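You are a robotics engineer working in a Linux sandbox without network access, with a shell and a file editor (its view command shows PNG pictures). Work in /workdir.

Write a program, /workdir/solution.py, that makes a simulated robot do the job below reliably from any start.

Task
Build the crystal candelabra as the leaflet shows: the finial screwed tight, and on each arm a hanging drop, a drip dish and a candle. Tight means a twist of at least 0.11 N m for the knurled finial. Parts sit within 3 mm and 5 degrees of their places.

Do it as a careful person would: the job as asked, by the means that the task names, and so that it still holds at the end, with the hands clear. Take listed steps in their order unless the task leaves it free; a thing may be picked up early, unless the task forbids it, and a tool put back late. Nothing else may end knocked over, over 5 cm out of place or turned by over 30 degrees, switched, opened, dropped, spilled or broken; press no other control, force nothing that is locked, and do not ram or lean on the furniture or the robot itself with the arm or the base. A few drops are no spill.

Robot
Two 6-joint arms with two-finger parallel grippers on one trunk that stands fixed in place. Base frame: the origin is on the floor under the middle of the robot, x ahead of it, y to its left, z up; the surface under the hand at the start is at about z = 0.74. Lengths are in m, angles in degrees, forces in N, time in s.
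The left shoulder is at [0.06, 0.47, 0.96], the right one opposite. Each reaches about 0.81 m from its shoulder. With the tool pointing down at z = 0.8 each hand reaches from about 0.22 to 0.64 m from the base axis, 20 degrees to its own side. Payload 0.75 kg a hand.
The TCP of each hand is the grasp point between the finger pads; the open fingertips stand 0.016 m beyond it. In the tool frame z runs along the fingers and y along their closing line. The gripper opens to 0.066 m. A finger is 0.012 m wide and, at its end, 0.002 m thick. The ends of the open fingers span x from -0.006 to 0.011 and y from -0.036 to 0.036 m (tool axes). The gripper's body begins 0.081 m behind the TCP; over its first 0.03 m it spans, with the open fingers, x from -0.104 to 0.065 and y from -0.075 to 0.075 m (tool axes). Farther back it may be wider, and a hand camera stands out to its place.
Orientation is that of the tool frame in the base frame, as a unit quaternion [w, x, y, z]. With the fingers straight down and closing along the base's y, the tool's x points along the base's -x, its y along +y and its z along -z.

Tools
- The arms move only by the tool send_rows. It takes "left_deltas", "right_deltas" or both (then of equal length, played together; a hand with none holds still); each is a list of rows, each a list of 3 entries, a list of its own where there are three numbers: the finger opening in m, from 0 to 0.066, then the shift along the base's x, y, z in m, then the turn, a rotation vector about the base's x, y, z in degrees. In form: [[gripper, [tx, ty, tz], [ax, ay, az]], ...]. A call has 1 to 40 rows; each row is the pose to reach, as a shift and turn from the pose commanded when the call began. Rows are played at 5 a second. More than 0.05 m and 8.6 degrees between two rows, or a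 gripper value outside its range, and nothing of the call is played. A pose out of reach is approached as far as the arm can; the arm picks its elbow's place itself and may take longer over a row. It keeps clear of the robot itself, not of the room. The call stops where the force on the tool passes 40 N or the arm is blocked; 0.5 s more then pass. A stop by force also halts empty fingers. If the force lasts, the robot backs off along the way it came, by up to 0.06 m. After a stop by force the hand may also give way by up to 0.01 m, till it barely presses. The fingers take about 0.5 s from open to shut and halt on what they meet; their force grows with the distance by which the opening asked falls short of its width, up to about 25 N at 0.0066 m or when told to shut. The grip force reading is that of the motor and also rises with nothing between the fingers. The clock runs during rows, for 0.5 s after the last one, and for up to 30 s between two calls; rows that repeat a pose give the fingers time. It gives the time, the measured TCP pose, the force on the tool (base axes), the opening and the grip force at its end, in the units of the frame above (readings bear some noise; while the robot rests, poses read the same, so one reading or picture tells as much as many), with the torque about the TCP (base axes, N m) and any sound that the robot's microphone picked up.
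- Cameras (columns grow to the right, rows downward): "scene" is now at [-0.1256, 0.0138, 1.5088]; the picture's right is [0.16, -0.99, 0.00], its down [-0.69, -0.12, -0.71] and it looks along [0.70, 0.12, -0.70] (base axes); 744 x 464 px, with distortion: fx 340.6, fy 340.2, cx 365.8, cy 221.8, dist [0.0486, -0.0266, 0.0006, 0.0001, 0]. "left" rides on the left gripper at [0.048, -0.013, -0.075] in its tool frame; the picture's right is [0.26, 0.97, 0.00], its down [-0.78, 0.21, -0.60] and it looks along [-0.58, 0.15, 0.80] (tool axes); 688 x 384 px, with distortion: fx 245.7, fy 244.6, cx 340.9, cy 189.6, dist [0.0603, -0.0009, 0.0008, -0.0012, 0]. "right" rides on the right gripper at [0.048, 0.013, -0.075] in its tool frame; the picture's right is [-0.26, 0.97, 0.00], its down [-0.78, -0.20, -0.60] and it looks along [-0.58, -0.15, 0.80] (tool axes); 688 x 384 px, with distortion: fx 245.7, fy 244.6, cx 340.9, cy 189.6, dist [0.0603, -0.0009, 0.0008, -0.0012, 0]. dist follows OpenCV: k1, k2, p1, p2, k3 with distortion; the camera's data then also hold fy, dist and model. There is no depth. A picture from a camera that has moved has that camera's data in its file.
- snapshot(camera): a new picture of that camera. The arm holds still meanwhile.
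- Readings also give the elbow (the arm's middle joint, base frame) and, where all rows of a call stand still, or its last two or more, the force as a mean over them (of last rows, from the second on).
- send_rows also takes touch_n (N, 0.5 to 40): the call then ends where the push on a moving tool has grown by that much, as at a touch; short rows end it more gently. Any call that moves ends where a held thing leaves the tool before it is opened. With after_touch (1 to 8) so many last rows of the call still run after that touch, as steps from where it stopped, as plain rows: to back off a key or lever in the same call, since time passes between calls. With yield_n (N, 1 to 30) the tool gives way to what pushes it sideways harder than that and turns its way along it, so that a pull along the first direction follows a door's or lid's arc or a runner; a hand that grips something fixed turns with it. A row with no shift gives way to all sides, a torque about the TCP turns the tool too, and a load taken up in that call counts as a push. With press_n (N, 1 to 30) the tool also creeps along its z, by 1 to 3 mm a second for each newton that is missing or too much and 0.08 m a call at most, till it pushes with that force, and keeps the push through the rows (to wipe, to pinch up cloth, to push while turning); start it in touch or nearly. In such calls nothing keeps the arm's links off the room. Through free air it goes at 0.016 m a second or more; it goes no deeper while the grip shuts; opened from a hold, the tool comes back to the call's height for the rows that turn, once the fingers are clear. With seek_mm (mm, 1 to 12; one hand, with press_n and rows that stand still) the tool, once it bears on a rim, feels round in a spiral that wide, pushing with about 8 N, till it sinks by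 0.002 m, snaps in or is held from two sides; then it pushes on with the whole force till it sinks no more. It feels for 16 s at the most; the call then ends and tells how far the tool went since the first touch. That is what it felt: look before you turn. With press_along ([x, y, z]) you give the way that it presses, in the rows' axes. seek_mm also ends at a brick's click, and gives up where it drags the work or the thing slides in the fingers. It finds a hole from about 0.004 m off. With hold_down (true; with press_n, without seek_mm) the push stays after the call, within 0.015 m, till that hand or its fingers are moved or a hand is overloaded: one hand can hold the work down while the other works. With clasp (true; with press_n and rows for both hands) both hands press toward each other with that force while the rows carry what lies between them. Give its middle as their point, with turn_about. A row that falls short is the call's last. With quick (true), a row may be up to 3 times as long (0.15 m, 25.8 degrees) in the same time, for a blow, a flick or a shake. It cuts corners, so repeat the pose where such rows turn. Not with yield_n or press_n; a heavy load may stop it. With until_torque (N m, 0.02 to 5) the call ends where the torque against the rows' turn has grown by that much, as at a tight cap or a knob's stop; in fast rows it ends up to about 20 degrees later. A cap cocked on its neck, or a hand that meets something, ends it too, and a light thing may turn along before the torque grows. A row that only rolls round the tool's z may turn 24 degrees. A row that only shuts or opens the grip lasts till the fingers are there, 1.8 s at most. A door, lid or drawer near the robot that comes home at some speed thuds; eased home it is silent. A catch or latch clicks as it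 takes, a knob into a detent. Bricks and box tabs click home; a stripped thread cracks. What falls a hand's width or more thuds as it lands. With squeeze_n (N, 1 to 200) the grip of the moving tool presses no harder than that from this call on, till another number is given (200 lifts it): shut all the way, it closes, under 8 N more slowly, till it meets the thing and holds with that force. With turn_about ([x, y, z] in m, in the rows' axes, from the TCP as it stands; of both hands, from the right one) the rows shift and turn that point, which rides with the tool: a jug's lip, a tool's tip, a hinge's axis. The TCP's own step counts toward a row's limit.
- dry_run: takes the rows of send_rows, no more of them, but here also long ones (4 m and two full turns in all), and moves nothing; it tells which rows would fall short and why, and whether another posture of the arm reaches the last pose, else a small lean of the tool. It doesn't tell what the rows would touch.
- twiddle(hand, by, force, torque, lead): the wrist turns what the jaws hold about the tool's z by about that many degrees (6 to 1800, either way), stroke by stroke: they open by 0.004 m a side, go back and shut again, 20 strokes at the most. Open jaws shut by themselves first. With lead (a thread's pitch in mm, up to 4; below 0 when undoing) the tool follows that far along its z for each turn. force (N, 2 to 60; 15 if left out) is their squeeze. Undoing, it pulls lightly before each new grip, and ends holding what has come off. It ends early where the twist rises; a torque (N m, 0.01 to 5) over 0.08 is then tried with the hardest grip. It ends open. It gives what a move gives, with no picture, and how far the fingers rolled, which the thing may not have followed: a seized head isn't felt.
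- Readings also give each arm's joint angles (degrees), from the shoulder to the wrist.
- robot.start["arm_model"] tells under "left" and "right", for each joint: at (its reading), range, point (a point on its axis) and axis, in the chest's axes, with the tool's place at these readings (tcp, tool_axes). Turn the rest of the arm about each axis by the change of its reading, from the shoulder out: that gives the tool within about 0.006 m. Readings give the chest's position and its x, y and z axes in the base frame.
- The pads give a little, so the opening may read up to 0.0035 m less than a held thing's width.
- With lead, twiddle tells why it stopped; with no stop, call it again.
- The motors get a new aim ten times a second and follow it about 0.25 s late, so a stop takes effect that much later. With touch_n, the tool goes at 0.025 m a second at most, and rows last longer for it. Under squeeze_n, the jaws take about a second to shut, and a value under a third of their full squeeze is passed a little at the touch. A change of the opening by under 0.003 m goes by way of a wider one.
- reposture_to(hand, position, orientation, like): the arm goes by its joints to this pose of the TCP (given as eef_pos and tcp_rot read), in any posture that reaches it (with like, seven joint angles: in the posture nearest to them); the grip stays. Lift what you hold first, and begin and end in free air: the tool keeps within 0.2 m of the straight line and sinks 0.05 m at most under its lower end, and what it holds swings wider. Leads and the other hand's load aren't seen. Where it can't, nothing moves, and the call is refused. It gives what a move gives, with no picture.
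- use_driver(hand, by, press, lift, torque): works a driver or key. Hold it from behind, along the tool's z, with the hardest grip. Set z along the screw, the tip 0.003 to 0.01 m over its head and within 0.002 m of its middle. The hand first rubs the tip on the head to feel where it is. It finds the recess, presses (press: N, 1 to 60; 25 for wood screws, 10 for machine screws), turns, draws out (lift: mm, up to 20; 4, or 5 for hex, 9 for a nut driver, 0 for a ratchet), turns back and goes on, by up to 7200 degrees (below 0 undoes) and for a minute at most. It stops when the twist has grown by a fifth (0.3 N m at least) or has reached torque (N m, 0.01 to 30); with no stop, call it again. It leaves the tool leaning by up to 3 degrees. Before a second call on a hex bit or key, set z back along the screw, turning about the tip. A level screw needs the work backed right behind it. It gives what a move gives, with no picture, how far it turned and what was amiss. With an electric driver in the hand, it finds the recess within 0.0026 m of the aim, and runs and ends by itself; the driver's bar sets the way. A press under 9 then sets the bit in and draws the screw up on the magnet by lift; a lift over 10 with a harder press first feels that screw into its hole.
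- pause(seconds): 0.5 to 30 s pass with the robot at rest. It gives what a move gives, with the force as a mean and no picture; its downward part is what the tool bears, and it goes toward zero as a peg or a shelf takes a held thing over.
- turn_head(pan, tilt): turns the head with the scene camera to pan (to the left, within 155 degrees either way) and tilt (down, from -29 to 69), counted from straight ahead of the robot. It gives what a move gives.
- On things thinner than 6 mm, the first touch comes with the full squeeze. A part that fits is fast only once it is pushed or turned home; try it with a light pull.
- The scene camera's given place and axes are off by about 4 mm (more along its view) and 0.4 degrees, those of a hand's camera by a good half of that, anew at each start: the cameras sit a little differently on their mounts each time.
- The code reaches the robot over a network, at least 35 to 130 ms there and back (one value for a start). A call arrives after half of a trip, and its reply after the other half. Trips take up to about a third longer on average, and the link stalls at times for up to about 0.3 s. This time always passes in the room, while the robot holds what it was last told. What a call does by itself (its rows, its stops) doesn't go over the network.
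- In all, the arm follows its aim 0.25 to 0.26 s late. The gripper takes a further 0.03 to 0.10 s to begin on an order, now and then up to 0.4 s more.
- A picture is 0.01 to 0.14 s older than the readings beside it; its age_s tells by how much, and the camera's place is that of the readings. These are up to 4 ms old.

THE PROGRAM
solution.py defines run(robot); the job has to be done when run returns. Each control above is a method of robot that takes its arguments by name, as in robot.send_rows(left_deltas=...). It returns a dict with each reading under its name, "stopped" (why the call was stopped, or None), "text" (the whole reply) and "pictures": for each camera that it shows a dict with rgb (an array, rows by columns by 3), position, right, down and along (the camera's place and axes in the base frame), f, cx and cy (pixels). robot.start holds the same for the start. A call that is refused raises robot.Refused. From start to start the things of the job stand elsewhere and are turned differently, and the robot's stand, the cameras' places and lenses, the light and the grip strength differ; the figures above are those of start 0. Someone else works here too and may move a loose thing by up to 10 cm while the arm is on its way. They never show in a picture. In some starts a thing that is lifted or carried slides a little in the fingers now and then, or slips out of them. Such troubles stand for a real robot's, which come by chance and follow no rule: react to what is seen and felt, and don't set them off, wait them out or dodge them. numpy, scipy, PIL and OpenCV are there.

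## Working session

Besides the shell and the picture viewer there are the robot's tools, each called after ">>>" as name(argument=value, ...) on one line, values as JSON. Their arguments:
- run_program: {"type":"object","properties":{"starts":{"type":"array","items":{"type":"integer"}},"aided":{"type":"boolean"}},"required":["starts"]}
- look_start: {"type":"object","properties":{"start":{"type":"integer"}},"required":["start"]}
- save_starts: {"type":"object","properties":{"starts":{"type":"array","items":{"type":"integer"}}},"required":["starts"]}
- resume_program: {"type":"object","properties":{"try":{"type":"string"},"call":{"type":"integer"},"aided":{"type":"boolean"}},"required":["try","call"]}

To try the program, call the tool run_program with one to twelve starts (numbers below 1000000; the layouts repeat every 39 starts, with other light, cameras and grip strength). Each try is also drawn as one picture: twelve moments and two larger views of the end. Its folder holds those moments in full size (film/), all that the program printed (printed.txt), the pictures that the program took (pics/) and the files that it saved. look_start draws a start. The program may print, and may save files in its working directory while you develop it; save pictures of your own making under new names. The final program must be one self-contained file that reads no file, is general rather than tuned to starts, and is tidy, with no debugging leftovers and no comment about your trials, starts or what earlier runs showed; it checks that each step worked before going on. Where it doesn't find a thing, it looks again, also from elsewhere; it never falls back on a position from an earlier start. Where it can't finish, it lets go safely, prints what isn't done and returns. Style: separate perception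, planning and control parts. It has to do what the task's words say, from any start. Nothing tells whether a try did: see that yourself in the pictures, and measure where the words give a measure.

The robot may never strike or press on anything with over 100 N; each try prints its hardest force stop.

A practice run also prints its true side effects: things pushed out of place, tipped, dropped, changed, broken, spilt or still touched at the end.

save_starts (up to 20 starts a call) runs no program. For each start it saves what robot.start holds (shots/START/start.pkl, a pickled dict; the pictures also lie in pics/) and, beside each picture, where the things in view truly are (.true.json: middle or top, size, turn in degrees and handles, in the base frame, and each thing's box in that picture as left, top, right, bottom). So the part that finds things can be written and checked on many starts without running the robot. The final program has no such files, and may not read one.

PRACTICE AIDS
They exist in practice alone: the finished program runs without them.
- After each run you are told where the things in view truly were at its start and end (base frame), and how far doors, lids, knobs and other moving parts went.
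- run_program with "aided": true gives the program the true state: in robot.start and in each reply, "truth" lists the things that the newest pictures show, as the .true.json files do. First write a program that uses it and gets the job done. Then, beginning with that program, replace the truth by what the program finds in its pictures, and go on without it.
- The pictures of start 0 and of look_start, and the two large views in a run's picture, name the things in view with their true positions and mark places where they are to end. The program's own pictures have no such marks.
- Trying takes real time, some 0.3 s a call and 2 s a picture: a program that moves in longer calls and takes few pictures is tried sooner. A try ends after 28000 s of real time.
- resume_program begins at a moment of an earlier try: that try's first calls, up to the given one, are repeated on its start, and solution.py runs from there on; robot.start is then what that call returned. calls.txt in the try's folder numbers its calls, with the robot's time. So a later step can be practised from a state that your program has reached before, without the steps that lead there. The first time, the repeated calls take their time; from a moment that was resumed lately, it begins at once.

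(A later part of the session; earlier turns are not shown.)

```bash
cd /workdir && cat src/50_planning.py
```

```text
# ======================================================================================================================
# Planning
# ======================================================================================================================

SPINS = pose(turn=turns_about(2, np.arange(0, 360, 15)))
STANDOFF = 0.06  # how far behind a grasp the hand waits and looks
LIFT = 0.05
HANDOVER_COST = 2.5


def backed(tools, distance):
    return shifted(tools, -distance * tools[..., :3, 2])


def shortfall(value, wanted):
    """Nothing where the value is as wanted, and up to 1 as it falls to zero."""
    return np.clip(1 - value / wanted, 0, 1)


@dataclass
class Choice:
    cost: float
    limb: Limb
    grasp: Grasp
    tool: np.ndarray  # where the tool is when it grips or lets go
    seat: object = None


@dataclass(eq=False)
class Seat:
    """A place for a part on the stand or on an arm."""
    kind: Kind
    base: Body
    local: np.ndarray
    part: Body = None
    penalty: float = 0.0

    @property
    def frame(self):
        return self.base.frame @ self.local


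class Room:
    """Free space: over the table, off the robot's mounts, and not far outside the area between robot and work."""
    CORNER, STEP, SHAPE = np.array([-0.3, -1.0]), 0.01, (130, 200)

    def __init__(self):
        self.area, self.inside, self.floor = np.zeros(self.SHAPE, np.uint8), None, TABLE

    def cover(self, points):
        points = np.r_[points, [shoulder(side) for side in SIDES]]
        cells = np.rint((points[:, :2] - self.CORNER) / self.STEP).astype(np.int32)
        cv2.fillConvexPoly(self.area, cv2.convexHull(cells[:, ::-1].copy()), 1)
        self.inside = self.STEP * (ndimage.distance_transform_edt(self.area) - ndimage.distance_transform_edt(1 - self.area))

    def distance(self, points):
        x, y, z = points.T
        cells = np.clip(np.rint((points[:, :2] - self.CORNER) / self.STEP).astype(int), 0, np.array(self.SHAPE) - 1)
        zone = self.inside[cells[:, 0], cells[:, 1]] + np.minimum(0.04 + 0.5 * (z - TABLE), 0.12)
        platform = np.maximum(x - 0.18, z - 0.85)
        mounts = np.maximum(np.hypot(x - 0.06, np.abs(y) - 0.47) - 0.11, z - 1.0)
        return np.min([z - self.floor, zone, platform, mounts], axis=0)


class Planner:
    """Chooses grasps and collision-free ways in the world as it is believed to be."""

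    def __init__(self, world, room):
        self.world, self.room, self.failures = world, room, []

    def held_by(self, limb):
        return next((body for body in self.world.bodies if body.parent is limb), None)

    def solids(self, limb=None, skip=()):
        return [(body.kind, body.frame) for body in self.world.bodies if body not in skip and body.root is not limb]

    @staticmethod
    def gaps(centres, radii, solids, room=None):
        """For each set of spheres, the least gap to the solids and the room; wide gaps are not told exactly."""
        points, radii = centres.reshape(-1, 3), np.broadcast_to(radii, centres.shape[:-1]).ravel()
        gaps = np.full(len(points), 0.03) if room is None else room.distance(points) - radii
        low, high, squares = points.min(0), points.max(0), (points ** 2).sum(1)
        for kind, frame in solids:
            middle, reach = apply(frame, kind.mesh.middle), kind.mesh.radius + 0.03 + radii.max()
            if (middle > low - reach).all() and (middle < high + reach).all():
                near = np.flatnonzero(squares - 2 * points @ middle + middle @ middle < reach ** 2)
                gaps[near] = np.minimum(gaps[near], kind.distance(apply(inverse(frame), points[near])) - radii[near])
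        return gaps.reshape(centres.shape[:-1]).min(-1)

    def arm_gaps(self, limb, joints, opening, solids):
        """The arm's least gap to the room, the solids and its own forearm, for an array of postures."""
        centres, radii = limb.spheres(joints, opening)
        own = np.linalg.norm(centres[..., -7:-3, :] - centres[..., -11:-10, :], axis=-1).min(-1) - 0.066
        return np.minimum(self.gaps(centres, radii, solids, self.room), np.where(own > 0, 1, own))

    def travel_gaps(self, limb, joints, opening):
        """The least gap of the arm and its load to everything, the other arm included."""
        solids, held = self.solids(limb), self.held_by(limb)
        gaps = self.arm_gaps(limb, joints, opening, solids)
        centres, radii = limb.spheres(joints, opening)
        if held is not None:
            load = apply(limb.linkage(joints)[0] @ held.local, held.kind.shell)
            gaps = np.minimum(gaps, self.gaps(load, 0.002, solids, self.room))
            centres, radii = np.concatenate([centres, load[:, ::3]], 1), np.r_[radii, np.full(load[:, ::3].shape[1], 0.008)]
        other = self.other(limb)
        return np.minimum(gaps, sphere_gaps(centres, radii, *other.spheres(other.joints, other.opening)))

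    def other(self, limb):
        return next(other for other in self.world.limbs.values() if other is not limb)

    def route(self, limb, goal, opening):
        """Postures that lead to the goal with room to spare, or None."""
        start, random = limb.joints, np.random.default_rng(0)
        shares = np.r_[np.zeros(40), np.ones(40), random.uniform(size=60)][:, None]
        rise, fold = random.uniform(2, 32, len(shares)), random.uniform(-0.5, 1.5, len(shares))
        detours = np.c_[0 * rise, -rise, fold * rise, 0 * rise, (1 - fold) * rise, 0 * rise]
        detours += random.normal(size=detours.shape) * [0.25, 0, 0, 0.4, 0.5, 0.3] * rise[:, None]
        posts = np.clip(start + shares * (goal - start) + detours, JOINT_LOW + 2, JOINT_HIGH - 2)
        above = shifted(limb.linkage(np.array([start, goal]))[0][:, None], np.outer([0.03, 0.07, 0.12], Z))
        straight_up, room = limb.joints_for(above.reshape(-1, 4, 4))
        posts = np.r_[[start, goal], straight_up[room > 0], posts]
        gaps = self.travel_gaps(limb, posts, opening)
        posts = posts[(gaps > 0.012) | (np.arange(len(posts)) < 2)]
        ends = limb.spheres(posts[:2], opening)[0][:, [0, -11]]
        lengths = np.linalg.norm((posts[:, None] - posts) * [9, 9, 6, 3, 3, 1.5], axis=-1) * MM + 0.04

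        def clear(a, b, margin):
            joints = np.linspace(posts[a], posts[b], 2 + int(lengths[a, b] / 0.012))
            gone = np.linalg.norm(limb.spheres(joints, opening)[0][:, None, [0, -11]] - ends, axis=-1).max(-1)
            wanted = np.minimum((np.minimum(gaps[:2] - 0.002, 0.6 * gaps[:2]) + 0.2 * gone).min(1), margin)
            return (self.travel_gaps(limb, joints, opening) >= wanted).all()

        for margin in (0.025, 0.012):
            graph, known = lengths.copy(), set()
            for _ in range(250):
                before = dijkstra(graph, indices=1, return_predecessors=True)[1]
                if before[0] < 0:
                    break
                path = [0]
                while path[-1] != 1:
                    path.append(before[path[-1]])
                for a, b in zip(path, path[1:]):
                    if (a, b) not in known and not clear(a, b, margin):
                        graph[a, b] = graph[b, a] = 0
                        break
                    known.add((a, b))
                else:
                    return posts[path[1:]]
        return None

    def rate(self, limb, grasps, frame, kind, stages, solids):
        """The cost of each grasp at each spin of a part at this frame; stages(tools) lists the frames to pass."""
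        spins = SPINS if kind.round else SPINS[:1]
        tools = frame @ spins @ np.array([grasp.frame for grasp in grasps])[:, None]
        joints, room = limb.joints_for(np.array(stages(tools)))
        swing = np.abs(joints - joints[0]).max((0, -1))
        room = np.where(swing < 45, room.min(0), -1)
        gaps = np.full(room.shape, -1.0)
        openings = np.array([grasp.opening for grasp in grasps])[:, None]
        for opening in np.unique(openings):
            chosen = np.argwhere((room > 1) & (openings == opening))
            gaps[tuple(chosen.T)] = 1
            for stage in joints:
                if len(chosen):
                    which = tuple(chosen.T)
                    gaps[which] = np.minimum(gaps[which], self.arm_gaps(limb, stage[which], opening, solids))
                    chosen = chosen[gaps[which] > 0.001]
        costs = (np.array([grasp.cost for grasp in grasps])[:, None] + 3 * shortfall(gaps, 0.012) ** 2
                 + 2 * shortfall(room, 14) ** 2 + swing / 40 + 0.4 * (1 + tools[..., 2, 2]) + 0.6 * np.maximum(tools[..., 2, 0], 0))
        return np.where(gaps > 0.001, costs, np.inf), tools

    def best_spins(self, limb, grasps, costs, tools, seat=None):
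        return [Choice(row.min(), limb, grasp, frames[row.argmin()], seat) for grasp, row, frames in zip(grasps, costs, tools)]

    def pickings(self, limb, body):
        """For each grasp of the body's kind, the best way to take the body up with it."""
        def stages(tools):
            return [tools, backed(tools, 0.025), backed(tools, STANDOFF), shifted(tools, LIFT * Z)]
        grasps = body.kind.grasps
        return self.best_spins(limb, grasps, *self.rate(limb, grasps, body.frame, body.kind, stages, self.solids(limb, [body])))

    def placings(self, limb, kind, grasps, seats, solids):
        """For each grasp, the best way to put a part held so onto one of the seats."""
        options = []
        for seat in seats:
            def stages(tools):
                return ([tools, backed(tools, 0.02), backed(tools, 0.05)]
                        + [shifted(tools, seat.frame[:3, :3] @ offset) for offset in WAYS_IN[kind][::2]])
            costs, tools = self.rate(limb, grasps, seat.frame, kind, stages, solids)
            if kind is FINIAL:  # it is screwed on by the wrist's roll
                costs = np.where(tools[..., 2, 2] < -np.cos(np.radians(10)), costs, np.inf)
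            options.append(self.best_spins(limb, grasps, costs + seat.penalty, tools, seat))
        return [min(row, key=lambda choice: choice.cost) for row in zip(*options)]

    def worth(self, kind, seats, solids):
        """For each limb and grasp, the cost still to come once the part is held so, hand-overs included."""
        direct = {limb: np.array([choice.cost for choice in self.placings(limb, kind, kind.grasps, seats, solids)])
                  for limb in self.world.limbs.values()}
        worth = direct
        for _ in range(2):
            worth = {limb: np.minimum(direct[limb], HANDOVER_COST + kind.costs
                                      + np.where(kind.partners, worth[self.other(limb)], np.inf).min(1)) for limb in direct}
        return worth

    def best_picks(self, bodies, seats):
        """Ways to take up one of these loose parts for one of the seats, if any, as (choice, body), the cheapest first."""
        kind, options = bodies[0].kind, []
        worth = self.worth(kind, seats, self.solids(skip=bodies if len(bodies) == 1 else ())) if seats else {}
        for body, limb in itertools.product(bodies, self.world.limbs.values()):
            for choice, later in zip(self.pickings(limb, body), worth.get(limb, kind.costs)):
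                choice.cost += later + self.grudge(choice, body)
                if np.isfinite(choice.cost):
                    options.append((choice, body))
        return sorted(options, key=lambda option: option[0].cost)

    def grudge(self, choice, body):
        """A cost for each earlier failure with much the same tool frame on this kind of part."""
        return sum(1.5 for kind, tool in self.failures if kind is body.kind and length(tool[:3, 3] - choice.tool[:3, 3]) < 0.02
                   and tool[:3, 2] @ choice.tool[:3, 2] > 0.95 and abs(tool[:3, 1] @ choice.tool[:3, 1]) > 0.9)

    def outlook(self, frame):
        """How hard the hardest seats would be to reach with the stand at this frame."""
        stand = Body(STAND, frame)
        solids = [(body.kind, body.frame) for body in self.world.all(ARM_BOARD, CANDLE_BOARD, CANDLE)]
        solids += [(STAND, frame), (COLUMN, frame @ SEATS[COLUMN])]
        if self.gaps(apply(frame @ np.array(SOCKETS), ARM.shell), 0, solids[:-2]).min() < 0.02:
            return np.inf

        def cost(kind, local):
            return min(choice.cost for limb in self.world.limbs.values()
                       for choice in self.placings(limb, kind, kind.grasps, [Seat(kind, stand, local)], solids))
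        total = 3 * cost(FINIAL, SEATS[FINIAL])
        solids += [(ARM, frame @ socket) for socket in SOCKETS]
        return total + sum(cost(kind, socket @ SEATS[kind]) for kind in (DROP, DISH) for socket in SOCKETS)

    def in_the_way(self, stand, goal):
        """The loose parts that the stand would meet on its way to the goal."""
        track = np.linspace(stand.frame[:2, 3], goal[:2, 3], 12)
        return [body for body in self.world.all(*PARTS) if body.parent is None
                and np.linalg.norm(apply(body.frame, body.kind.shell)[:, None, :2] - track, axis=-1)[:, 1:].min() < FOOT + 0.006]

    def stand_goal(self, stand):
        """Where the stand should be for all seats to be within easy reach; None if it will do where it is."""
        here = self.outlook(stand.frame)
        if here < 9:
            return None
        boards = self.world.all(ARM_BOARD, CANDLE_BOARD)
        front = max(0.245, min(apply(board.frame, board.kind.mesh.vertices)[:, 0].min() for board in boards))
        shifts = np.array(list(itertools.product(np.arange(-0.27, 0.01, 0.015), np.arange(-0.15, 0.151, 0.015), [0])))
        places = stand.frame[:3, 3] + shifts
        tracks = stand.frame[:3, 3] + shifts[:, None] * np.linspace(0.25, 1, 7)[:, None]
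        beside = np.min([np.linalg.norm(np.maximum(np.abs(apply(inverse(board.frame), tracks)[..., :2]) - BOARD_HALF, 0),
                                        axis=-1).min(1) for board in boards], axis=0) - FOOT
        reach = np.min([np.linalg.norm((places - shoulder(side))[:, :2], axis=1) for side in SIDES], axis=0)
        effort = 5 * np.linalg.norm(shifts, axis=1) + 3 * shortfall(beside, 0.025) + 20 * np.maximum(0.36 - places[:, 0], 0)
        guess = effort + 80 * np.maximum(reach - 0.535, 0) + 25 * np.maximum(places[:, 0] - 0.36, 0)
        chosen = np.flatnonzero((beside > 0.008) & (places[:, 0] - FOOT > front))
        options = [(here - 2.5, None)]
        for k in chosen[np.argsort(guess[chosen])][:24:3]:
            goal = shifted(stand.frame, shifts[k])
            options.append((self.outlook(goal) + effort[k] + 2 * len(self.in_the_way(stand, goal)), goal))
        return min(options, key=lambda option: option[0])[1]

    def stand_holds(self, stand, goal):
        """Ways to grip the stand's stem that last all the way to the goal, the cheapest first."""
        shift, options = goal[:3, 3] - stand.frame[:3, 3], []

        def stages(tools):
            return [tools, backed(tools, STANDOFF), shifted(tools, shift / 2), shifted(tools, shift + 0.03 * unit(shift)),
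                    backed(shifted(tools, shift), STANDOFF)]
        for limb in self.world.limbs.values():
            costs, tools = self.rate(limb, STAND.grasps, stand.frame, STAND, stages, self.solids(skip=[stand]))
            options += self.best_spins(limb, STAND.grasps, costs, tools)
        for choice in options:
            choice.cost += self.grudge(choice, stand)
        return sorted([choice for choice in options if np.isfinite(choice.cost)], key=lambda choice: choice.cost)

    def resting_places(self, limb, body, shun):
        """Tool frames that set the held body down, turned as it is, on free spots away from the shunned points."""
        points = apply(body.frame, body.kind.shell)
        shifts = np.array(list(itertools.product(*[np.arange(-0.3, 0.31, 0.03)] * 2, [0])))
        shifts = shifts[(np.linalg.norm((body.middle + shifts)[:, None, :2] - shun[:, :2], axis=-1) > 0.19).all(1)
                        & self.world.on_the_table(points + shifts[:, None]).all(1)]
        floors = self.world.floor(points + shifts[:, None])
        shifts[:, 2] = floors.max(1) + 0.002 - points[:, 2].min()
        shifts = shifts[np.ptp(floors, axis=1) == 0]
        joints, room = limb.joints_for(shifted(limb.frame, shifts))
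        shifts, joints = shifts[room > 8], joints[room > 8]
        if not len(shifts):
            return []
        solids = self.solids(limb)
        costs = (np.linalg.norm(shifts, axis=1) + shortfall(self.gaps(points + shifts[:, None] + 0.02 * Z, 0, solids), 0.02)
                 + shortfall(self.arm_gaps(limb, joints, WIDE_OPEN, solids), 0.008))
        return list(shifted(limb.frame, shifts[np.argsort(costs)[:5]]))

    def handover(self, giver, body, worth):
        """The cheapest way to pass the held body on: the taker's choice and the giver's tool frame, or None."""
        taker, kind, held = self.other(giver), body.kind, inverse(body.local)
        spins = SPINS if kind.round else SPINS[:1]
        mine = hand_spheres(giver.opening + 0.01)
        mine = np.concatenate([np.c_[apply(backed(held, back), mine[:, :3]), mine[:, 3]] for back in (0, 0.03)])
        options = []
        for index in np.argsort(worth)[:min(120, np.isfinite(worth).sum())]:
            grasp = kind.grasps[index]
            tools, yours = spins @ grasp.frame, hand_spheres(grasp.opening)
            gaps = np.min([sphere_gaps(apply(backed(tools, back), yours[:, :3]), yours[:, 3], mine[:, :3], mine[:, 3])
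                           for back in (0, 0.03)], axis=0)
            costs = worth[index] + 3 * shortfall(gaps, 0.014) ** 2 + 0.5 * (1 + tools[:, :3, 2] @ held[:3, 2])
            options += [(costs[k], index, tools[k]) for k in np.argsort(costs)[:3] if gaps[k] > 0.003]
        best = None
        for cost, index, tool in sorted(options, key=lambda option: option[0])[:40]:
            if best is not None and cost + 0.5 > best[0].cost:
                break
            extra, frame = self.meeting(giver, body, tool, kind.grasps[index])
            if np.isfinite(extra) and (best is None or cost + extra < best[0].cost):
                best = Choice(cost + extra, taker, kind.grasps[index], frame @ tool), frame @ held
        return best

    def meeting(self, giver, body, tool, grasp):
        """Where a part is best held out for the other hand, whose tool is given in the part's frame."""
        taker, held = self.other(giver), inverse(body.local)
        across = unit(held[:3, 2] - tool[:3, 2])
        toward = unit(shoulder(taker.side) - shoulder(giver.side))
        turns = (turns_about(2, np.array([-20, 0, 20]))[:, None, None] @ turns_about(0, np.array([-25, 0, 25]))[:, None]
                 @ turns_about(1, np.arange(0, 360, 30)) @ aligning(across, toward)).reshape(-1, 3, 3)
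        spots = np.array(list(itertools.product((0.36, 0.45), (-0.2, -0.1, 0, 0.1, 0.2), (0.93, 1.02, 1.12))))
        frames = pose(spots[:, None] - turns @ body.kind.mesh.middle, turns).reshape(-1, 4, 4)
        hands = [(giver, held, giver.opening + 0.016), (taker, tool, grasp.opening)]
        solved = [limb.joints_for(np.array([frames @ local, backed(frames @ local, STANDOFF)])) for limb, local, _ in hands]
        room = np.min([np.where(np.abs(joints[1] - joints[0]).max(1) < 35, room.min(0), -1) for joints, room in solved], axis=0)
        costs = 2 * shortfall(room, 20) ** 2 + 2 * (frames[:, 2, 3] - 0.9)
        costs += np.abs(solved[0][0][0] - giver.joints).max(1) / 400
        chosen = np.argsort(np.where(room > 3, costs, np.inf))[:min(150, (room > 3).sum())]
        if not len(chosen):
            return np.inf, None
        solids = self.solids(giver)
        gaps = np.min([self.arm_gaps(limb, joints[:, chosen], opening, solids).min(0)
                       for (limb, _, opening), (joints, _) in zip(hands, solved)]
                      + [self.gaps(apply(frames[chosen], body.kind.shell), 0, solids, self.room)], axis=0)
        costs = np.where(gaps > 0.02, costs[chosen], np.inf)
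        return costs.min(), frames[chosen[costs.argmin()]]

    def roll_range(self, limb, skip):
        """How far the wrist can roll either way, from its middle, without the hand meeting anything."""
        rolls = np.arange(10, 131, 10)
        joints = np.tile(limb.joints, (2, len(rolls), 1))
        joints[..., 5] = [rolls, -rolls]
        free = (self.arm_gaps(limb, joints, 0.045, self.solids(skip=skip)) > 0.008).all(0)
        return max(10 * np.cumprod(free).sum() - 10, 40)

    def viewpoint(self, limb, point, distance, avoid=()):
        """A free posture from which the hand's camera sees the point well, from a new direction; or None."""
        mount = self.world.cameras[limb.side].local
        leans, turns, rolls = np.meshgrid([10, 25, 40, 55], np.arange(0, 360, 20), np.arange(0, 360, 45))
        turn = turns_about(2, turns.ravel()) @ turns_about(1, 180 - leans.ravel()) @ turns_about(2, rolls.ravel())
        sight = unit(mount[:3, 2] - 0.35 * mount[:3, 1])  # the picture's upper half is free of the fingers
        tools = pose(point - turn @ (mount[:3, 3] + distance * sight), turn)
        joints, room = limb.joints_for(tools)
        sights = turn @ sight
        costs = shortfall(room, 15) + np.abs((joints - limb.joints) * [1, 1, 1, 0.5, 0.5, 0.3]).max(1) / 100
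        costs += 3 * np.maximum(sights[:, 2] + 0.8, 0) + sum(4 * ramp(sights @ other, 0.75, 1) for other in avoid)
        chosen = np.argsort(np.where(room > 3, costs, np.inf))[:min(80, (room > 3).sum())]
        if not len(chosen):
            return None
        eyes = apply(tools[chosen], mount[None, :3, 3])
        lines = point + (eyes - point) * np.linspace(0.3, 0.9, 12)[:, None]
        costs = costs[chosen] + 2 * shortfall(self.gaps(lines, 0, self.solids(limb)), 0.015)
        costs = np.where(self.travel_gaps(limb, joints[chosen], WIDE_OPEN) > 0.025, costs, np.inf)
        return joints[chosen[costs.argmin()]] if np.isfinite(costs.min()) else None


def sphere_gaps(centres, radii, others, other_radii):
    """For each set of spheres, the least gap to one other set."""
    squares = (centres ** 2).sum(-1)[..., None] + (others ** 2).sum(-1) - 2 * centres @ others.T
    return (np.sqrt(np.maximum(squares, 0)) - radii[:, None] - other_radii).min((-1, -2))
```

```bash
cd /workdir && cat src/60_control.py src/70_skills.py
```

```text
# ======================================================================================================================
# Control
# ======================================================================================================================


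class Setback(Exception):
    """A step did not work out; the job looks again and tries anew."""


def tool_reading(reply, side):
    return pose(reply[f"{side}_eef_pos"], Rotation.from_quat(np.roll(reply[f"{side}_tcp_rot"], -1)).as_matrix())


def posture_reading(reply, side):
    return joints_for(side, tool_reading(reply, side))[0], reply[f"{side}_opening"]


class Friction:
    """Where each joint comes to rest: off its command by a bias, and short of it by a dead band. Learns as it goes."""

    def __init__(self, side):
        self.side, self.learnt = side, np.zeros((6, 2))
        self.covariance = np.tile(np.diag([0.15, 0.06]) ** 2, (6, 1, 1))

    def values(self, joints):
        tool = forward(self.side, joints)
        reach = length((tool[:3, 3] - HAND / 2 * tool[:3, 2] - shoulder(self.side))[:2])
        bands = np.array([0.17, 0.4 + 1.6 * reach, 0.45, 0.18, 0.27, 0.18])
        return np.array([0, 2.7 * reach, 0.4, 0, 0, 0]) + self.learnt[:, 0], bands * (1 + np.clip(self.learnt[:, 1], -0.4, 0.4))

    def lead(self, joints, directions=0):
        """How far beyond its goal the command must lie for joints that move in these directions."""
        biases, bands = self.values(joints)
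        return directions * bands - biases

    def learn(self, joints, directions, leads, travel):
        surprises, bands = leads - self.lead(joints, directions), self.values(joints)[1]
        for joint, band in enumerate(bands):
            self.covariance[joint] += np.diag([0.2 * band, 0.05]) ** 2 * (0.02 + min(travel / 30, 2))
            if directions[joint] and abs(surprises[joint]) < 0.5 + band:
                row = np.array([-1, directions[joint] * band])
                gain = self.covariance[joint] @ row / (row @ self.covariance[joint] @ row + 0.07 ** 2)
                self.learnt[joint] += gain * surprises[joint]
                self.covariance[joint] -= np.outer(gain, row @ self.covariance[joint])


class Hand:
    """Moves one arm along joint paths and to precise frames, and works its gripper."""

    def __init__(self, rig, side):
        self.rig, self.side, self.limb = rig, side, rig.world.limbs[side]
        self.command, self.opening, self.friction = self.limb.joints, WIDE_OPEN, Friction(side)
        self.width = 0.0  # the opening when the fingers last shut on something
        self.mount = inverse(tool_reading(rig.robot.start, side)) @ given_frame(rig.robot.start["pictures"][side])
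        rig.world.mount_camera(side, self.mount)

    def play(self, commands, **options):
        """Sends joint commands as rows; returns why the robot stopped, or None."""
        frames, reason = list(forward(self.side, np.array(commands))), None
        while frames and reason is None:
            origin, rows = forward(self.side, self.command), []
            while frames and len(rows) < 40 and (not rows or length(rows[-1][2]) < 140):
                step = difference(frames.pop(0), origin)
                rows.append([float(self.opening), step[:3].tolist(), np.degrees(step[3:]).tolist()])
            reply = self.rig.call("send_rows", **{f"{self.side}_deltas": rows}, **options)
            self.command, reason = commands[-len(frames) - 1], reply["stopped"]
            if reason is not None or "commanded pose is now" in reply["text"]:
                self.command = self.limb.joints
        return reason

    def jump(self, joints):
        """Goes through free air by an absolute command, after which the command is known for sure."""
        tool = forward(self.side, joints)
        self.rig.call("reposture_to", hand=self.side, position=tool[:3, 3].tolist(), like=np.insert(joints, 2, 0).tolist(),
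                      orientation=np.roll(Rotation.from_matrix(tool[:3, :3]).as_quat(), 1).tolist())
        self.command = joints

    def follow(self, path, pace=0.035, free=True):
        """Leads the joints through the postures, at most pace metres a row, allowing for their friction."""
        start = last = self.limb.joints
        commands, directions, runs, lead = [self.command], np.zeros(6), np.zeros(6), self.friction.lead
        for goal in path:
            way = np.where(np.abs(goal - last) > 0.01, np.sign(goal - last), directions)
            if (way != directions).any():
                commands += between(self.side, commands[-1], last + lead(last, 0.8 * way), 0.04)
            runs, directions = np.where(way == directions, runs, 0) + np.abs(goal - last), way
            commands += between(self.side, last + lead(last, way), goal + lead(goal, way), pace)
            last = goal
        reason = self.play(commands[1:] + commands[-1:] * 2 + [last + lead(last)])
        if reason is not None:
            raise Setback(f"the {self.side} arm stopped: {reason}")
        if free:
            moved = directions * (self.limb.joints - last) + runs > 0.05
            self.friction.learn(last, directions * moved, commands[-1] - self.limb.joints, np.abs(last - start).max())

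    def slide(self, tool, pace=0.008, free=True):
        """Moves the true tool along a straight line to this frame."""
        start = self.limb.frame
        step = difference(tool, start)
        count = 1 + int(max(length(step[:3]) / 0.016, length(step[3:]) / 0.1))
        path, room = self.limb.joints_for(np.array([nudged(start, step * k / count) for k in range(1, count + 1)]))
        if room.min() < -3.5 or np.abs(np.diff(np.r_[[self.limb.joints], path], axis=0)).max() > 30:
            raise Setback(f"the {self.side} arm cannot reach along the line")
        self.follow(path, pace, free)

    def miss(self, tool, point=PAD):
        """How far a point of the tool is from where it would be with the tool at that frame."""
        return apply(self.limb.frame, point) - apply(tool, point)

    def settle(self, tool, tolerance, point=PAD, loose=np.zeros(3)):
        """Brings a point of the tool to its place; errors along the loose direction count less."""
        for _ in range(4):
            error = self.miss(tool, point)
            if length(error - 0.7 * loose * (error @ loose)) < tolerance and length(difference(self.limb.frame, tool)[3:]) < 0.014:
                return
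            self.slide(tool)

    def haul(self, shift):
        """Moves the command on against a load; the arm follows as far as the load lets it."""
        goal, room = joints_for(self.side, shifted(forward(self.side, self.command), shift))
        if room < -3.5:
            raise Setback(f"the {self.side} arm cannot pull any farther")
        return self.play(between(self.side, self.command, goal, 0.007))

    def roll(self, degrees, pace=8, **options):
        """Turns the wrist alone, clockwise as the hand sees it; returns why it stopped early, or None."""
        turns = np.linspace(0, degrees * handedness(self.side), int(abs(degrees) / pace) + 2)[1:]
        return self.play(list(self.command + np.outer(turns, np.eye(6)[5])), **options)

    def rest(self):
        """Takes the pull off the joints, so that nothing springs when the fingers open."""
        self.play(between(self.side, self.command, self.limb.joints + self.friction.lead(self.limb.joints), 0.02))

    def grip(self, opening, **options):
        self.opening = opening
        self.play([self.command] * 2, **options)


def between(side, start, goal, pace):
    """Postures from start to goal, so close that the tool moves at most pace metres and 6 degrees between two."""
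    frames = forward(side, np.linspace(start, goal, 9))
    steps = np.array([difference(b, a) for a, b in zip(frames, frames[1:])])
    rows = 8 * max(np.linalg.norm(steps[:, :3], axis=1).max() / pace, np.linalg.norm(steps[:, 3:], axis=1).max() / 0.1,
                   np.abs(goal - start).max() / 80)
    return list(np.linspace(start, goal, int(np.ceil(rows)) + 1)[1:]) or [goal]


class Rig:
    """The robot's calls, with every reading passed on to the world estimate."""

    def __init__(self, robot):
        self.robot = robot
        self.world = World({side: posture_reading(robot.start, side) for side in SIDES})
        self.hands = {side: Hand(self, side) for side in SIDES}

    def call(self, name, **arguments):
        reply = getattr(self.robot, name)(**arguments)
        self.world.set_postures({side: posture_reading(reply, side) for side in SIDES})
        return reply

    def picture(self, camera):
        data = self.robot.snapshot(camera=camera)["pictures"][camera]
        if camera in self.hands:
            tool = given_frame(data) @ inverse(self.hands[camera].mount)
            self.world.set_postures({camera: (joints_for(camera, tool)[0], self.world.limbs[camera].opening)})
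        elif camera not in self.world.cameras:
            self.world.mount_camera(camera, given_frame(data))
        return Picture(camera, data, self.world.postures())


# ======================================================================================================================
# Skills: looking, taking, passing on and putting
# ======================================================================================================================

LOOSE = spread_of([3, 3, 1], [2, 2, 4])  # how far a loose thing may have shifted unnoticed
SLIP = [2.5, 0.3, 2.5], [0.7, 6, 3]  # and a held thing in the fingers
HEADROOM = 0.13  # the height of parts that have not been found yet
TORQUE = 0.17  # N m, for a finial that needs 0.11
PUSHES = {COLUMN: 0.004, ARM: 0.012, DROP: 0.001, DISH: 0.003, CANDLE: 0.012}  # how far past the seat the arm aims


def parked(side):
    outward = -handedness(side)
    return joints_for(side, pose((0.26, 0.48 * outward, 1.1), about(Z, 10 * outward) @ about(Y, 170)))[0]


class Skills:
    """Each skill looks, plans and moves, checks its result, and raises a Setback if that is not as it should be."""

    def __init__(self, robot):
        self.rig = Rig(robot)
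        self.world, self.hands, self.room = self.rig.world, self.rig.hands, Room()
        self.planner = Planner(self.world, self.room)
        self.lost_at = []

    def other(self, hand):
        return self.hands[self.planner.other(hand.limb).side]

    def load(self, hand):
        return self.planner.held_by(hand.limb)

    # Moving

    def go(self, hand, joints, opening=None):
        """Goes to a posture on a free way; the empty fingers may change their opening meanwhile."""
        path = self.planner.route(hand.limb, joints, max(hand.limb.opening, opening or 0))
        if path is None:
            raise Setback(f"the {hand.side} arm finds no free way")
        hand.opening = hand.opening if opening is None else opening
        hand.follow(path)

    def park(self, hand):
        if np.abs(hand.limb.joints - parked(hand.side)).max() > 4:
            self.go(hand, parked(hand.side))

    def go_first(self, moves):
        """Makes the first of the moves, each (hand, tool frame, opening), that has a free way; returns its index."""
        for index, (hand, tool, opening) in enumerate(moves):
            if self.load(self.other(hand)) is None:
                self.park(self.other(hand))
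            joints = hand.limb.joints_for(tool)[0]
            if self.planner.route(hand.limb, joints, max(hand.limb.opening, opening or 0)) is not None:
                self.go(hand, joints, opening)
                return index
        raise Setback("no arm finds a free way there")

    def back_off(self, hand, tool):
        """A short straight retreat, as far as the arm gets."""
        try:
            hand.slide(tool, 0.014, free=False)
        except Setback:
            hand.rest()

    # Looking

    def look(self, hand, *loose):
        """A picture from the hand's camera; held things and the named loose ones may have shifted."""
        slacks = {body: LOOSE for body in loose}
        slacks.update({body: self.world.slip(body, body.parent, *SLIP) for body in self.world.bodies
                       if isinstance(body.parent, Limb)})
        self.last_picture = self.rig.picture(hand.side)
        return self.world.observe(self.last_picture, slacks)

    def overview(self):
        for hand in self.hands.values():
            self.park(hand)
        picture = self.rig.picture("scene")
        self.world.observe(picture)
        return picture

    def inspect(self, point, distance, count, sights, *loose):
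        """Pictures of a point from directions that are not among the earlier sights."""
        pictures = []
        for hand in sorted(self.hands.values(), key=lambda hand: length(shoulder(hand.side) - point)):
            while len(pictures) < count and self.load(hand) is None:
                self.park(self.other(hand))
                joints = self.planner.viewpoint(hand.limb, point, distance, sights)
                if joints is None or self.planner.route(hand.limb, joints, WIDE_OPEN) is None:
                    break
                self.go(hand, joints, WIDE_OPEN)
                self.look(hand, *loose)
                pictures.append(self.last_picture)
                sights.append(unit(point - self.world.cameras[hand.side].frame[:3, 3]))
        return pictures

    def wake(self):
        """Lifts the arms out of the head camera's view, and finds the boards and the stand."""
        for side, hand in self.hands.items():
            self.world.observe_fingers(Picture(side, self.rig.robot.start["pictures"][side], self.world.postures()))
        for side, hand in self.hands.items():
            hand.follow([np.clip(hand.limb.joints - [0, 25, 0, 0, 0, 0], JOINT_LOW, JOINT_HIGH)], free=False)
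            hand.jump(parked(side))
            self.room.cover(hand.limb.spheres(hand.limb.joints, WIDE_OPEN)[0])
        self.rig.call("turn_head", pan=7, tilt=45)
        picture = self.rig.picture("scene")
        view = self.world.view(picture)
        boards = find_boards(view)
        if not boards:
            raise Setback("the two boards are not to be seen")
        for kind, frame in boards:
            self.world.add(kind, frame, spread_of([8, 8, 0.3], [0.1, 0.1, 2]))
        stand = self.world.add(STAND, find_stand(view), spread_of([8, 8, 0.3], [0.1, 0.1, 5]))
        stand.local = stand.local @ pose(turn=about(Z, socket_turn([view], stand)[0]))
        self.world.observe(picture)
        self.cover()
        return picture

    def cover(self):
        for body in self.world.bodies:
            self.room.cover(apply(body.frame, body.kind.mesh.vertices * ((2.5, 2.5, 1) if body.kind is STAND else 1)))

    def survey(self):
        """Pictures that cover the boards and the table beside them."""
        pictures = []
        for board, outward in zip(self.world.all(ARM_BOARD) + self.world.all(CANDLE_BOARD), (Y, -Y)):
            middle, sights = board.frame[:3, 3] + 0.03 * Z, []
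            for offset in (0.1 * outward - 0.05 * X, 0.1 * outward + 0.07 * X, 0.05 * X - 0.04 * outward, -0.07 * X):
                pictures += self.inspect(middle + offset, 0.31, 1, sights)
        return pictures

    def hunt(self, pictures):
        """Looks for missing parts: where they were lost, then all over, then wherever their colour shows."""
        missing = lambda: any(self.world.missing(kind) for kind in PARTS)
        self.room.floor, visited = TABLE + HEADROOM, []
        try:
            pictures = pictures or [self.overview()]
            for point in self.lost_at:
                pictures += self.inspect(np.r_[point[:2], TABLE + 0.03], 0.28, 3, [])
            if self.lost_at:
                Search(self.world, pictures).run(0.62)
            if missing():
                pictures += self.survey()
            for enough in (0.62, 0.6, 0.58, 0.56, 0.53, 0.5):
                search = Search(self.world, pictures[:1] + pictures[1:][-14:])
                search.run(enough)
                if not missing():
                    break
                spots = [spot for spot in search.unexplained() if sum(length(spot - old) < 0.05 for old in visited) < 2]
                if spots:
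                    visited.append(min(spots, key=lambda spot: sum(length(spot - old) < 0.05 for old in visited)))
                    pictures += self.inspect(np.r_[visited[-1][:2], TABLE + 0.03], 0.24, 3, [])
        finally:
            self.room.floor, self.lost_at = TABLE, []
            self.cover()

    def lose(self, body, why):
        self.lost_at.append(body.middle)
        self.world.remove(body)
        raise Setback(f"the {body.kind.name} {why}")

    # Taking

    def close_in(self, hand, body, choice):
        """From the standoff, brings the fingers round the body as it is seen from there, and shuts them."""
        relative = inverse(body.frame) @ choice.tool
        try:
            for back, tolerance in ((0.022, 0.003), (0, 0.0012)):
                if body not in self.look(hand, body) and body.misses and body.parent is None and body.kind is not STAND:
                    self.lose(body, "is no longer where it was")
                if length((body.frame @ relative - choice.tool)[:3, 3]) > 0.012 or abs(choice.tool[2, 2] - (body.frame @ relative)[2, 2]) > 0.15:
                    raise Setback(f"the {body.kind.name} does not lie as expected")
                hand.slide(backed(body.frame @ relative, back), 0.012)
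                hand.settle(backed(body.frame @ relative, back), tolerance)
            hand.grip(0)
            if not -0.006 < hand.limb.opening - choice.grasp.width < 0.003:
                raise Setback(f"the fingers missed the {body.kind.name}")
        except Setback:
            if body in self.world.bodies:
                self.planner.failures.append((body.kind, choice.tool))
            self.let_go(hand, choice.grasp.opening)
            raise
        hand.width = hand.limb.opening

    def let_go(self, hand, opening):
        hand.rest()
        hand.grip(opening)
        self.back_off(hand, backed(hand.limb.frame, 0.05))

    def take(self, bodies, seats):
        """Picks up one of the loose parts, in a way that suits one of the seats."""
        options = self.planner.best_picks(bodies, seats)[:8]
        choice, body = options[self.go_first([(self.hands[choice.limb.side], backed(choice.tool, STANDOFF), choice.grasp.opening)
                                              for choice, _ in options])]
        hand = self.hands[choice.limb.side]
        self.close_in(hand, body, choice)
        self.world.grip(hand.limb, body, choice.grasp)
        hand.slide(shifted(hand.limb.frame, LIFT * Z), free=False)
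        self.check_load(hand)
        return hand

    def check_load(self, hand):
        """Makes sure that the hand still holds its part, and sees how."""
        body = self.load(hand)
        if hand.limb.opening < min(0.004, hand.width - 0.002) or (body not in self.look(hand) and body.misses > 1):
            self.lose(body, "has left the fingers")

    def pass_on(self, giver, worth):
        """Hands the held part to the other hand."""
        taker, body = self.other(giver), self.load(giver)
        plan = self.planner.handover(giver.limb, body, worth[taker.limb])
        if plan is None:
            raise Setback(f"the {body.kind.name} cannot be handed over as it is held")
        choice, tool = plan
        relative = inverse(tool @ body.local) @ choice.tool
        self.go_first([(giver, tool, None)])
        self.check_load(giver)
        choice.tool = body.frame @ relative
        self.go_first([(taker, backed(choice.tool, STANDOFF), choice.grasp.opening)])
        self.close_in(taker, body, choice)
        self.world.grip(taker.limb, body, choice.grasp)
        self.let_go(giver, min(giver.width + 0.018, WIDE_OPEN))
        self.check_load(taker)
        self.park(giver)

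    # Putting

    def set_down(self, hand, shun):
        """Puts the held part on a free spot."""
        body = self.load(hand)
        tools = self.planner.resting_places(hand.limb, body, shun)
        tool = tools[self.go_first([(hand, shifted(tool, 0.04 * Z), None) for tool in tools])]
        hand.slide(tool)
        self.release(hand, body, None)
        self.look(hand, body)

    def release(self, hand, body, parent):
        self.world.attach(body, parent)
        self.world.loosen(body, spread_of(1, 1.5))
        self.let_go(hand, min(hand.width + 0.018, WIDE_OPEN))

    def put(self, hand, choice):
        """Brings the held part onto its seat and lets go of it."""
        body, seat = self.load(hand), choice.seat
        spin = inverse(seat.frame) @ choice.tool @ body.local
        tool_at = lambda offset: seat.frame @ pose(offset) @ spin @ inverse(body.local)
        waiting, meeting = np.array(WAYS_IN[body.kind][:2])
        self.go_first([(hand, tool_at(waiting), None)])
        self.check_load(hand)
        try:
            for _ in range(3):
                hand.slide(tool_at(meeting))
                self.check_load(hand)
                if self.aim(hand, tool_at(meeting), body) < 0.0015:
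                    break
            if body.kind is FINIAL:
                self.screw(hand, body, seat, self.start_thread(hand, body, seat, tool_at))
            else:
                self.insert(hand, body, tool_at)
        except Setback:
            seat.penalty += 0.5
            if self.load(hand) is not None:
                self.back_off(hand, tool_at(meeting))
                self.back_off(hand, tool_at(waiting))
            raise
        self.release(hand, body, seat.base)
        self.confirm(hand, body, seat)

    def aim(self, hand, tool, body):
        """Puts the tool at the frame with the part's leading end as the point that counts; returns how far off it was."""
        tip, way = apply(body.local, TIPS[body.kind]), unit(np.subtract(*WAYS_IN[body.kind][:2]))
        off = length(hand.miss(tool, tip))
        hand.settle(tool, 0.0005, tip, (tool @ body.local)[:3, :3] @ way if not body.kind.round else Z * way[2])
        return off

    def insert(self, hand, body, tool_at):
        """Goes a little way in, makes sure that the part has entered, and then goes on to the seat."""
        way = np.array(WAYS_IN[body.kind][1:] + [(0, 0, 0)])
        entered = way[0] + 0.011 * unit(way[1] - way[0])
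        tip = apply(body.local, TIPS[body.kind])
        hand.slide(tool_at(entered), 0.003, free=False)
        if length(hand.miss(tool_at(entered), tip)) > 0.004:
            raise Setback(f"the {body.kind.name} does not go in")
        for offset in way[1:-1]:
            hand.slide(tool_at(offset), 0.004, free=False)
        hand.slide(tool_at(-PUSHES[body.kind] * Z), 0.006, free=False)
        if hand.miss(tool_at(way[-1]), tip)[2] > 0.004:
            raise Setback(f"the {body.kind.name} sticks on its way in")

    def start_thread(self, hand, body, seat, tool_at):
        """Sets the finial on the rod, turns it back and then forward by one stroke, so that its thread takes."""
        hand.slide(tool_at((THREAD - 0.004) * Z), 0.003, free=False)
        if hand.miss(tool_at(THREAD * Z))[2] > 0.002:
            raise Setback("the finial does not go onto the rod")
        half = self.planner.roll_range(hand.limb, [body, seat.base] + self.world.all(COLUMN))
        hand.roll(-half - handedness(hand.side) * hand.limb.joints[5])
        hand.roll(2 * half)
        self.world.attach(body, seat.base)
        body.local = seat.local @ pose((THREAD - PITCH * half / 180) * Z)
        hand.rest()
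        hand.grip(0.045)
        return half

    def screw(self, hand, body, seat, half):
        """Runs the finial down with a light grip, stroke by stroke, and tightens it with a hard one."""
        grasp, down = FINIAL.grasps[0], False
        for _ in range(int(THREAD / PITCH * 1.6 * 180 / half) + 4):
            joints = hand.limb.joints_for(body.frame @ grasp.frame)[0]
            hand.follow([np.r_[joints[:5], -half * handedness(hand.side)]])
            hand.settle(pose(apply(body.frame, grasp.frame[:3, 3]), aligning(hand.limb.frame[:3, 2], -body.frame[:3, 2])
                             @ hand.limb.frame[:3, :3]), 0.0012, 0.007 * Z, Z)
            hand.grip(0, squeeze_n=200 if down else 7)
            start = hand.limb.joints[5]
            stopped = hand.roll(min(2 * half, 78), 2, until_torque=TORQUE) if down else hand.roll(2 * half, until_torque=0.07)
            height = (inverse(seat.frame) @ body.frame)[2, 3] - PITCH * abs(hand.limb.joints[5] - start) / 360
            body.local = seat.local @ pose(max(height, 0) * Z)
            hand.rest()
            hand.grip(0.045, squeeze_n=200)
            if down and stopped:
                return
            down = stopped is not None or height < -PITCH
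        raise Setback("the finial does not get tight")

    def confirm(self, hand, body, seat):
        """Looks whether the part sits where it belongs; if so the seat is filled."""
        self.look(hand, body)
        if not self.seated(body, seat):
            self.world.attach(body, None)
            raise Setback(f"the {body.kind.name} does not sit right")
        seat.part = body

    @staticmethod
    def seated(body, seat):
        return (not body.misses and length((body.frame - seat.frame)[:3, 3]) < 0.003
                and angle_between(body.frame[:3, 2], seat.frame[:3, 2]) < 5)

    def slide_stand(self, stand, goal):
        """Draws the stand over the table by its stem."""
        options = self.planner.stand_holds(stand, goal)[:8]
        choice = options[self.go_first([(self.hands[choice.limb.side], backed(choice.tool, STANDOFF), choice.grasp.opening)
                                        for choice in options])]
        hand = self.hands[choice.limb.side]
        self.close_in(hand, stand, choice)
        stem = apply(inverse(hand.limb.frame), apply(stand.frame @ choice.grasp.frame, PAD))
        try:
            for _ in range(14):
                rest = (goal[:3, 3] - apply(hand.limb.frame, stem)) * [1, 1, 0]
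                if length(rest) < 0.005 or hand.haul(unit(rest) * min(length(rest), 0.03)) or hand.limb.opening < hand.width - 0.004:
                    break
        finally:
            hand.rest()
            stand.local = pose(np.r_[apply(hand.limb.frame, stem)[:2], stand.local[2, 3]], stand.local[:3, :3])
            self.world.loosen(stand, spread_of([6, 6, 0.01], [0.01, 0.01, 10]))
            self.let_go(hand, choice.grasp.opening)
            self.find_sockets(stand)

    def find_sockets(self, stand):
        view = self.world.view(self.overview())
        stand.local = stand.local @ pose(turn=about(Z, socket_turn([view], stand)[0]))
        self.world.loosen(stand, spread_of([2, 2, 0.01], [0.01, 0.01, 4]))
        self.world.observe(view.picture)
        self.cover()
```

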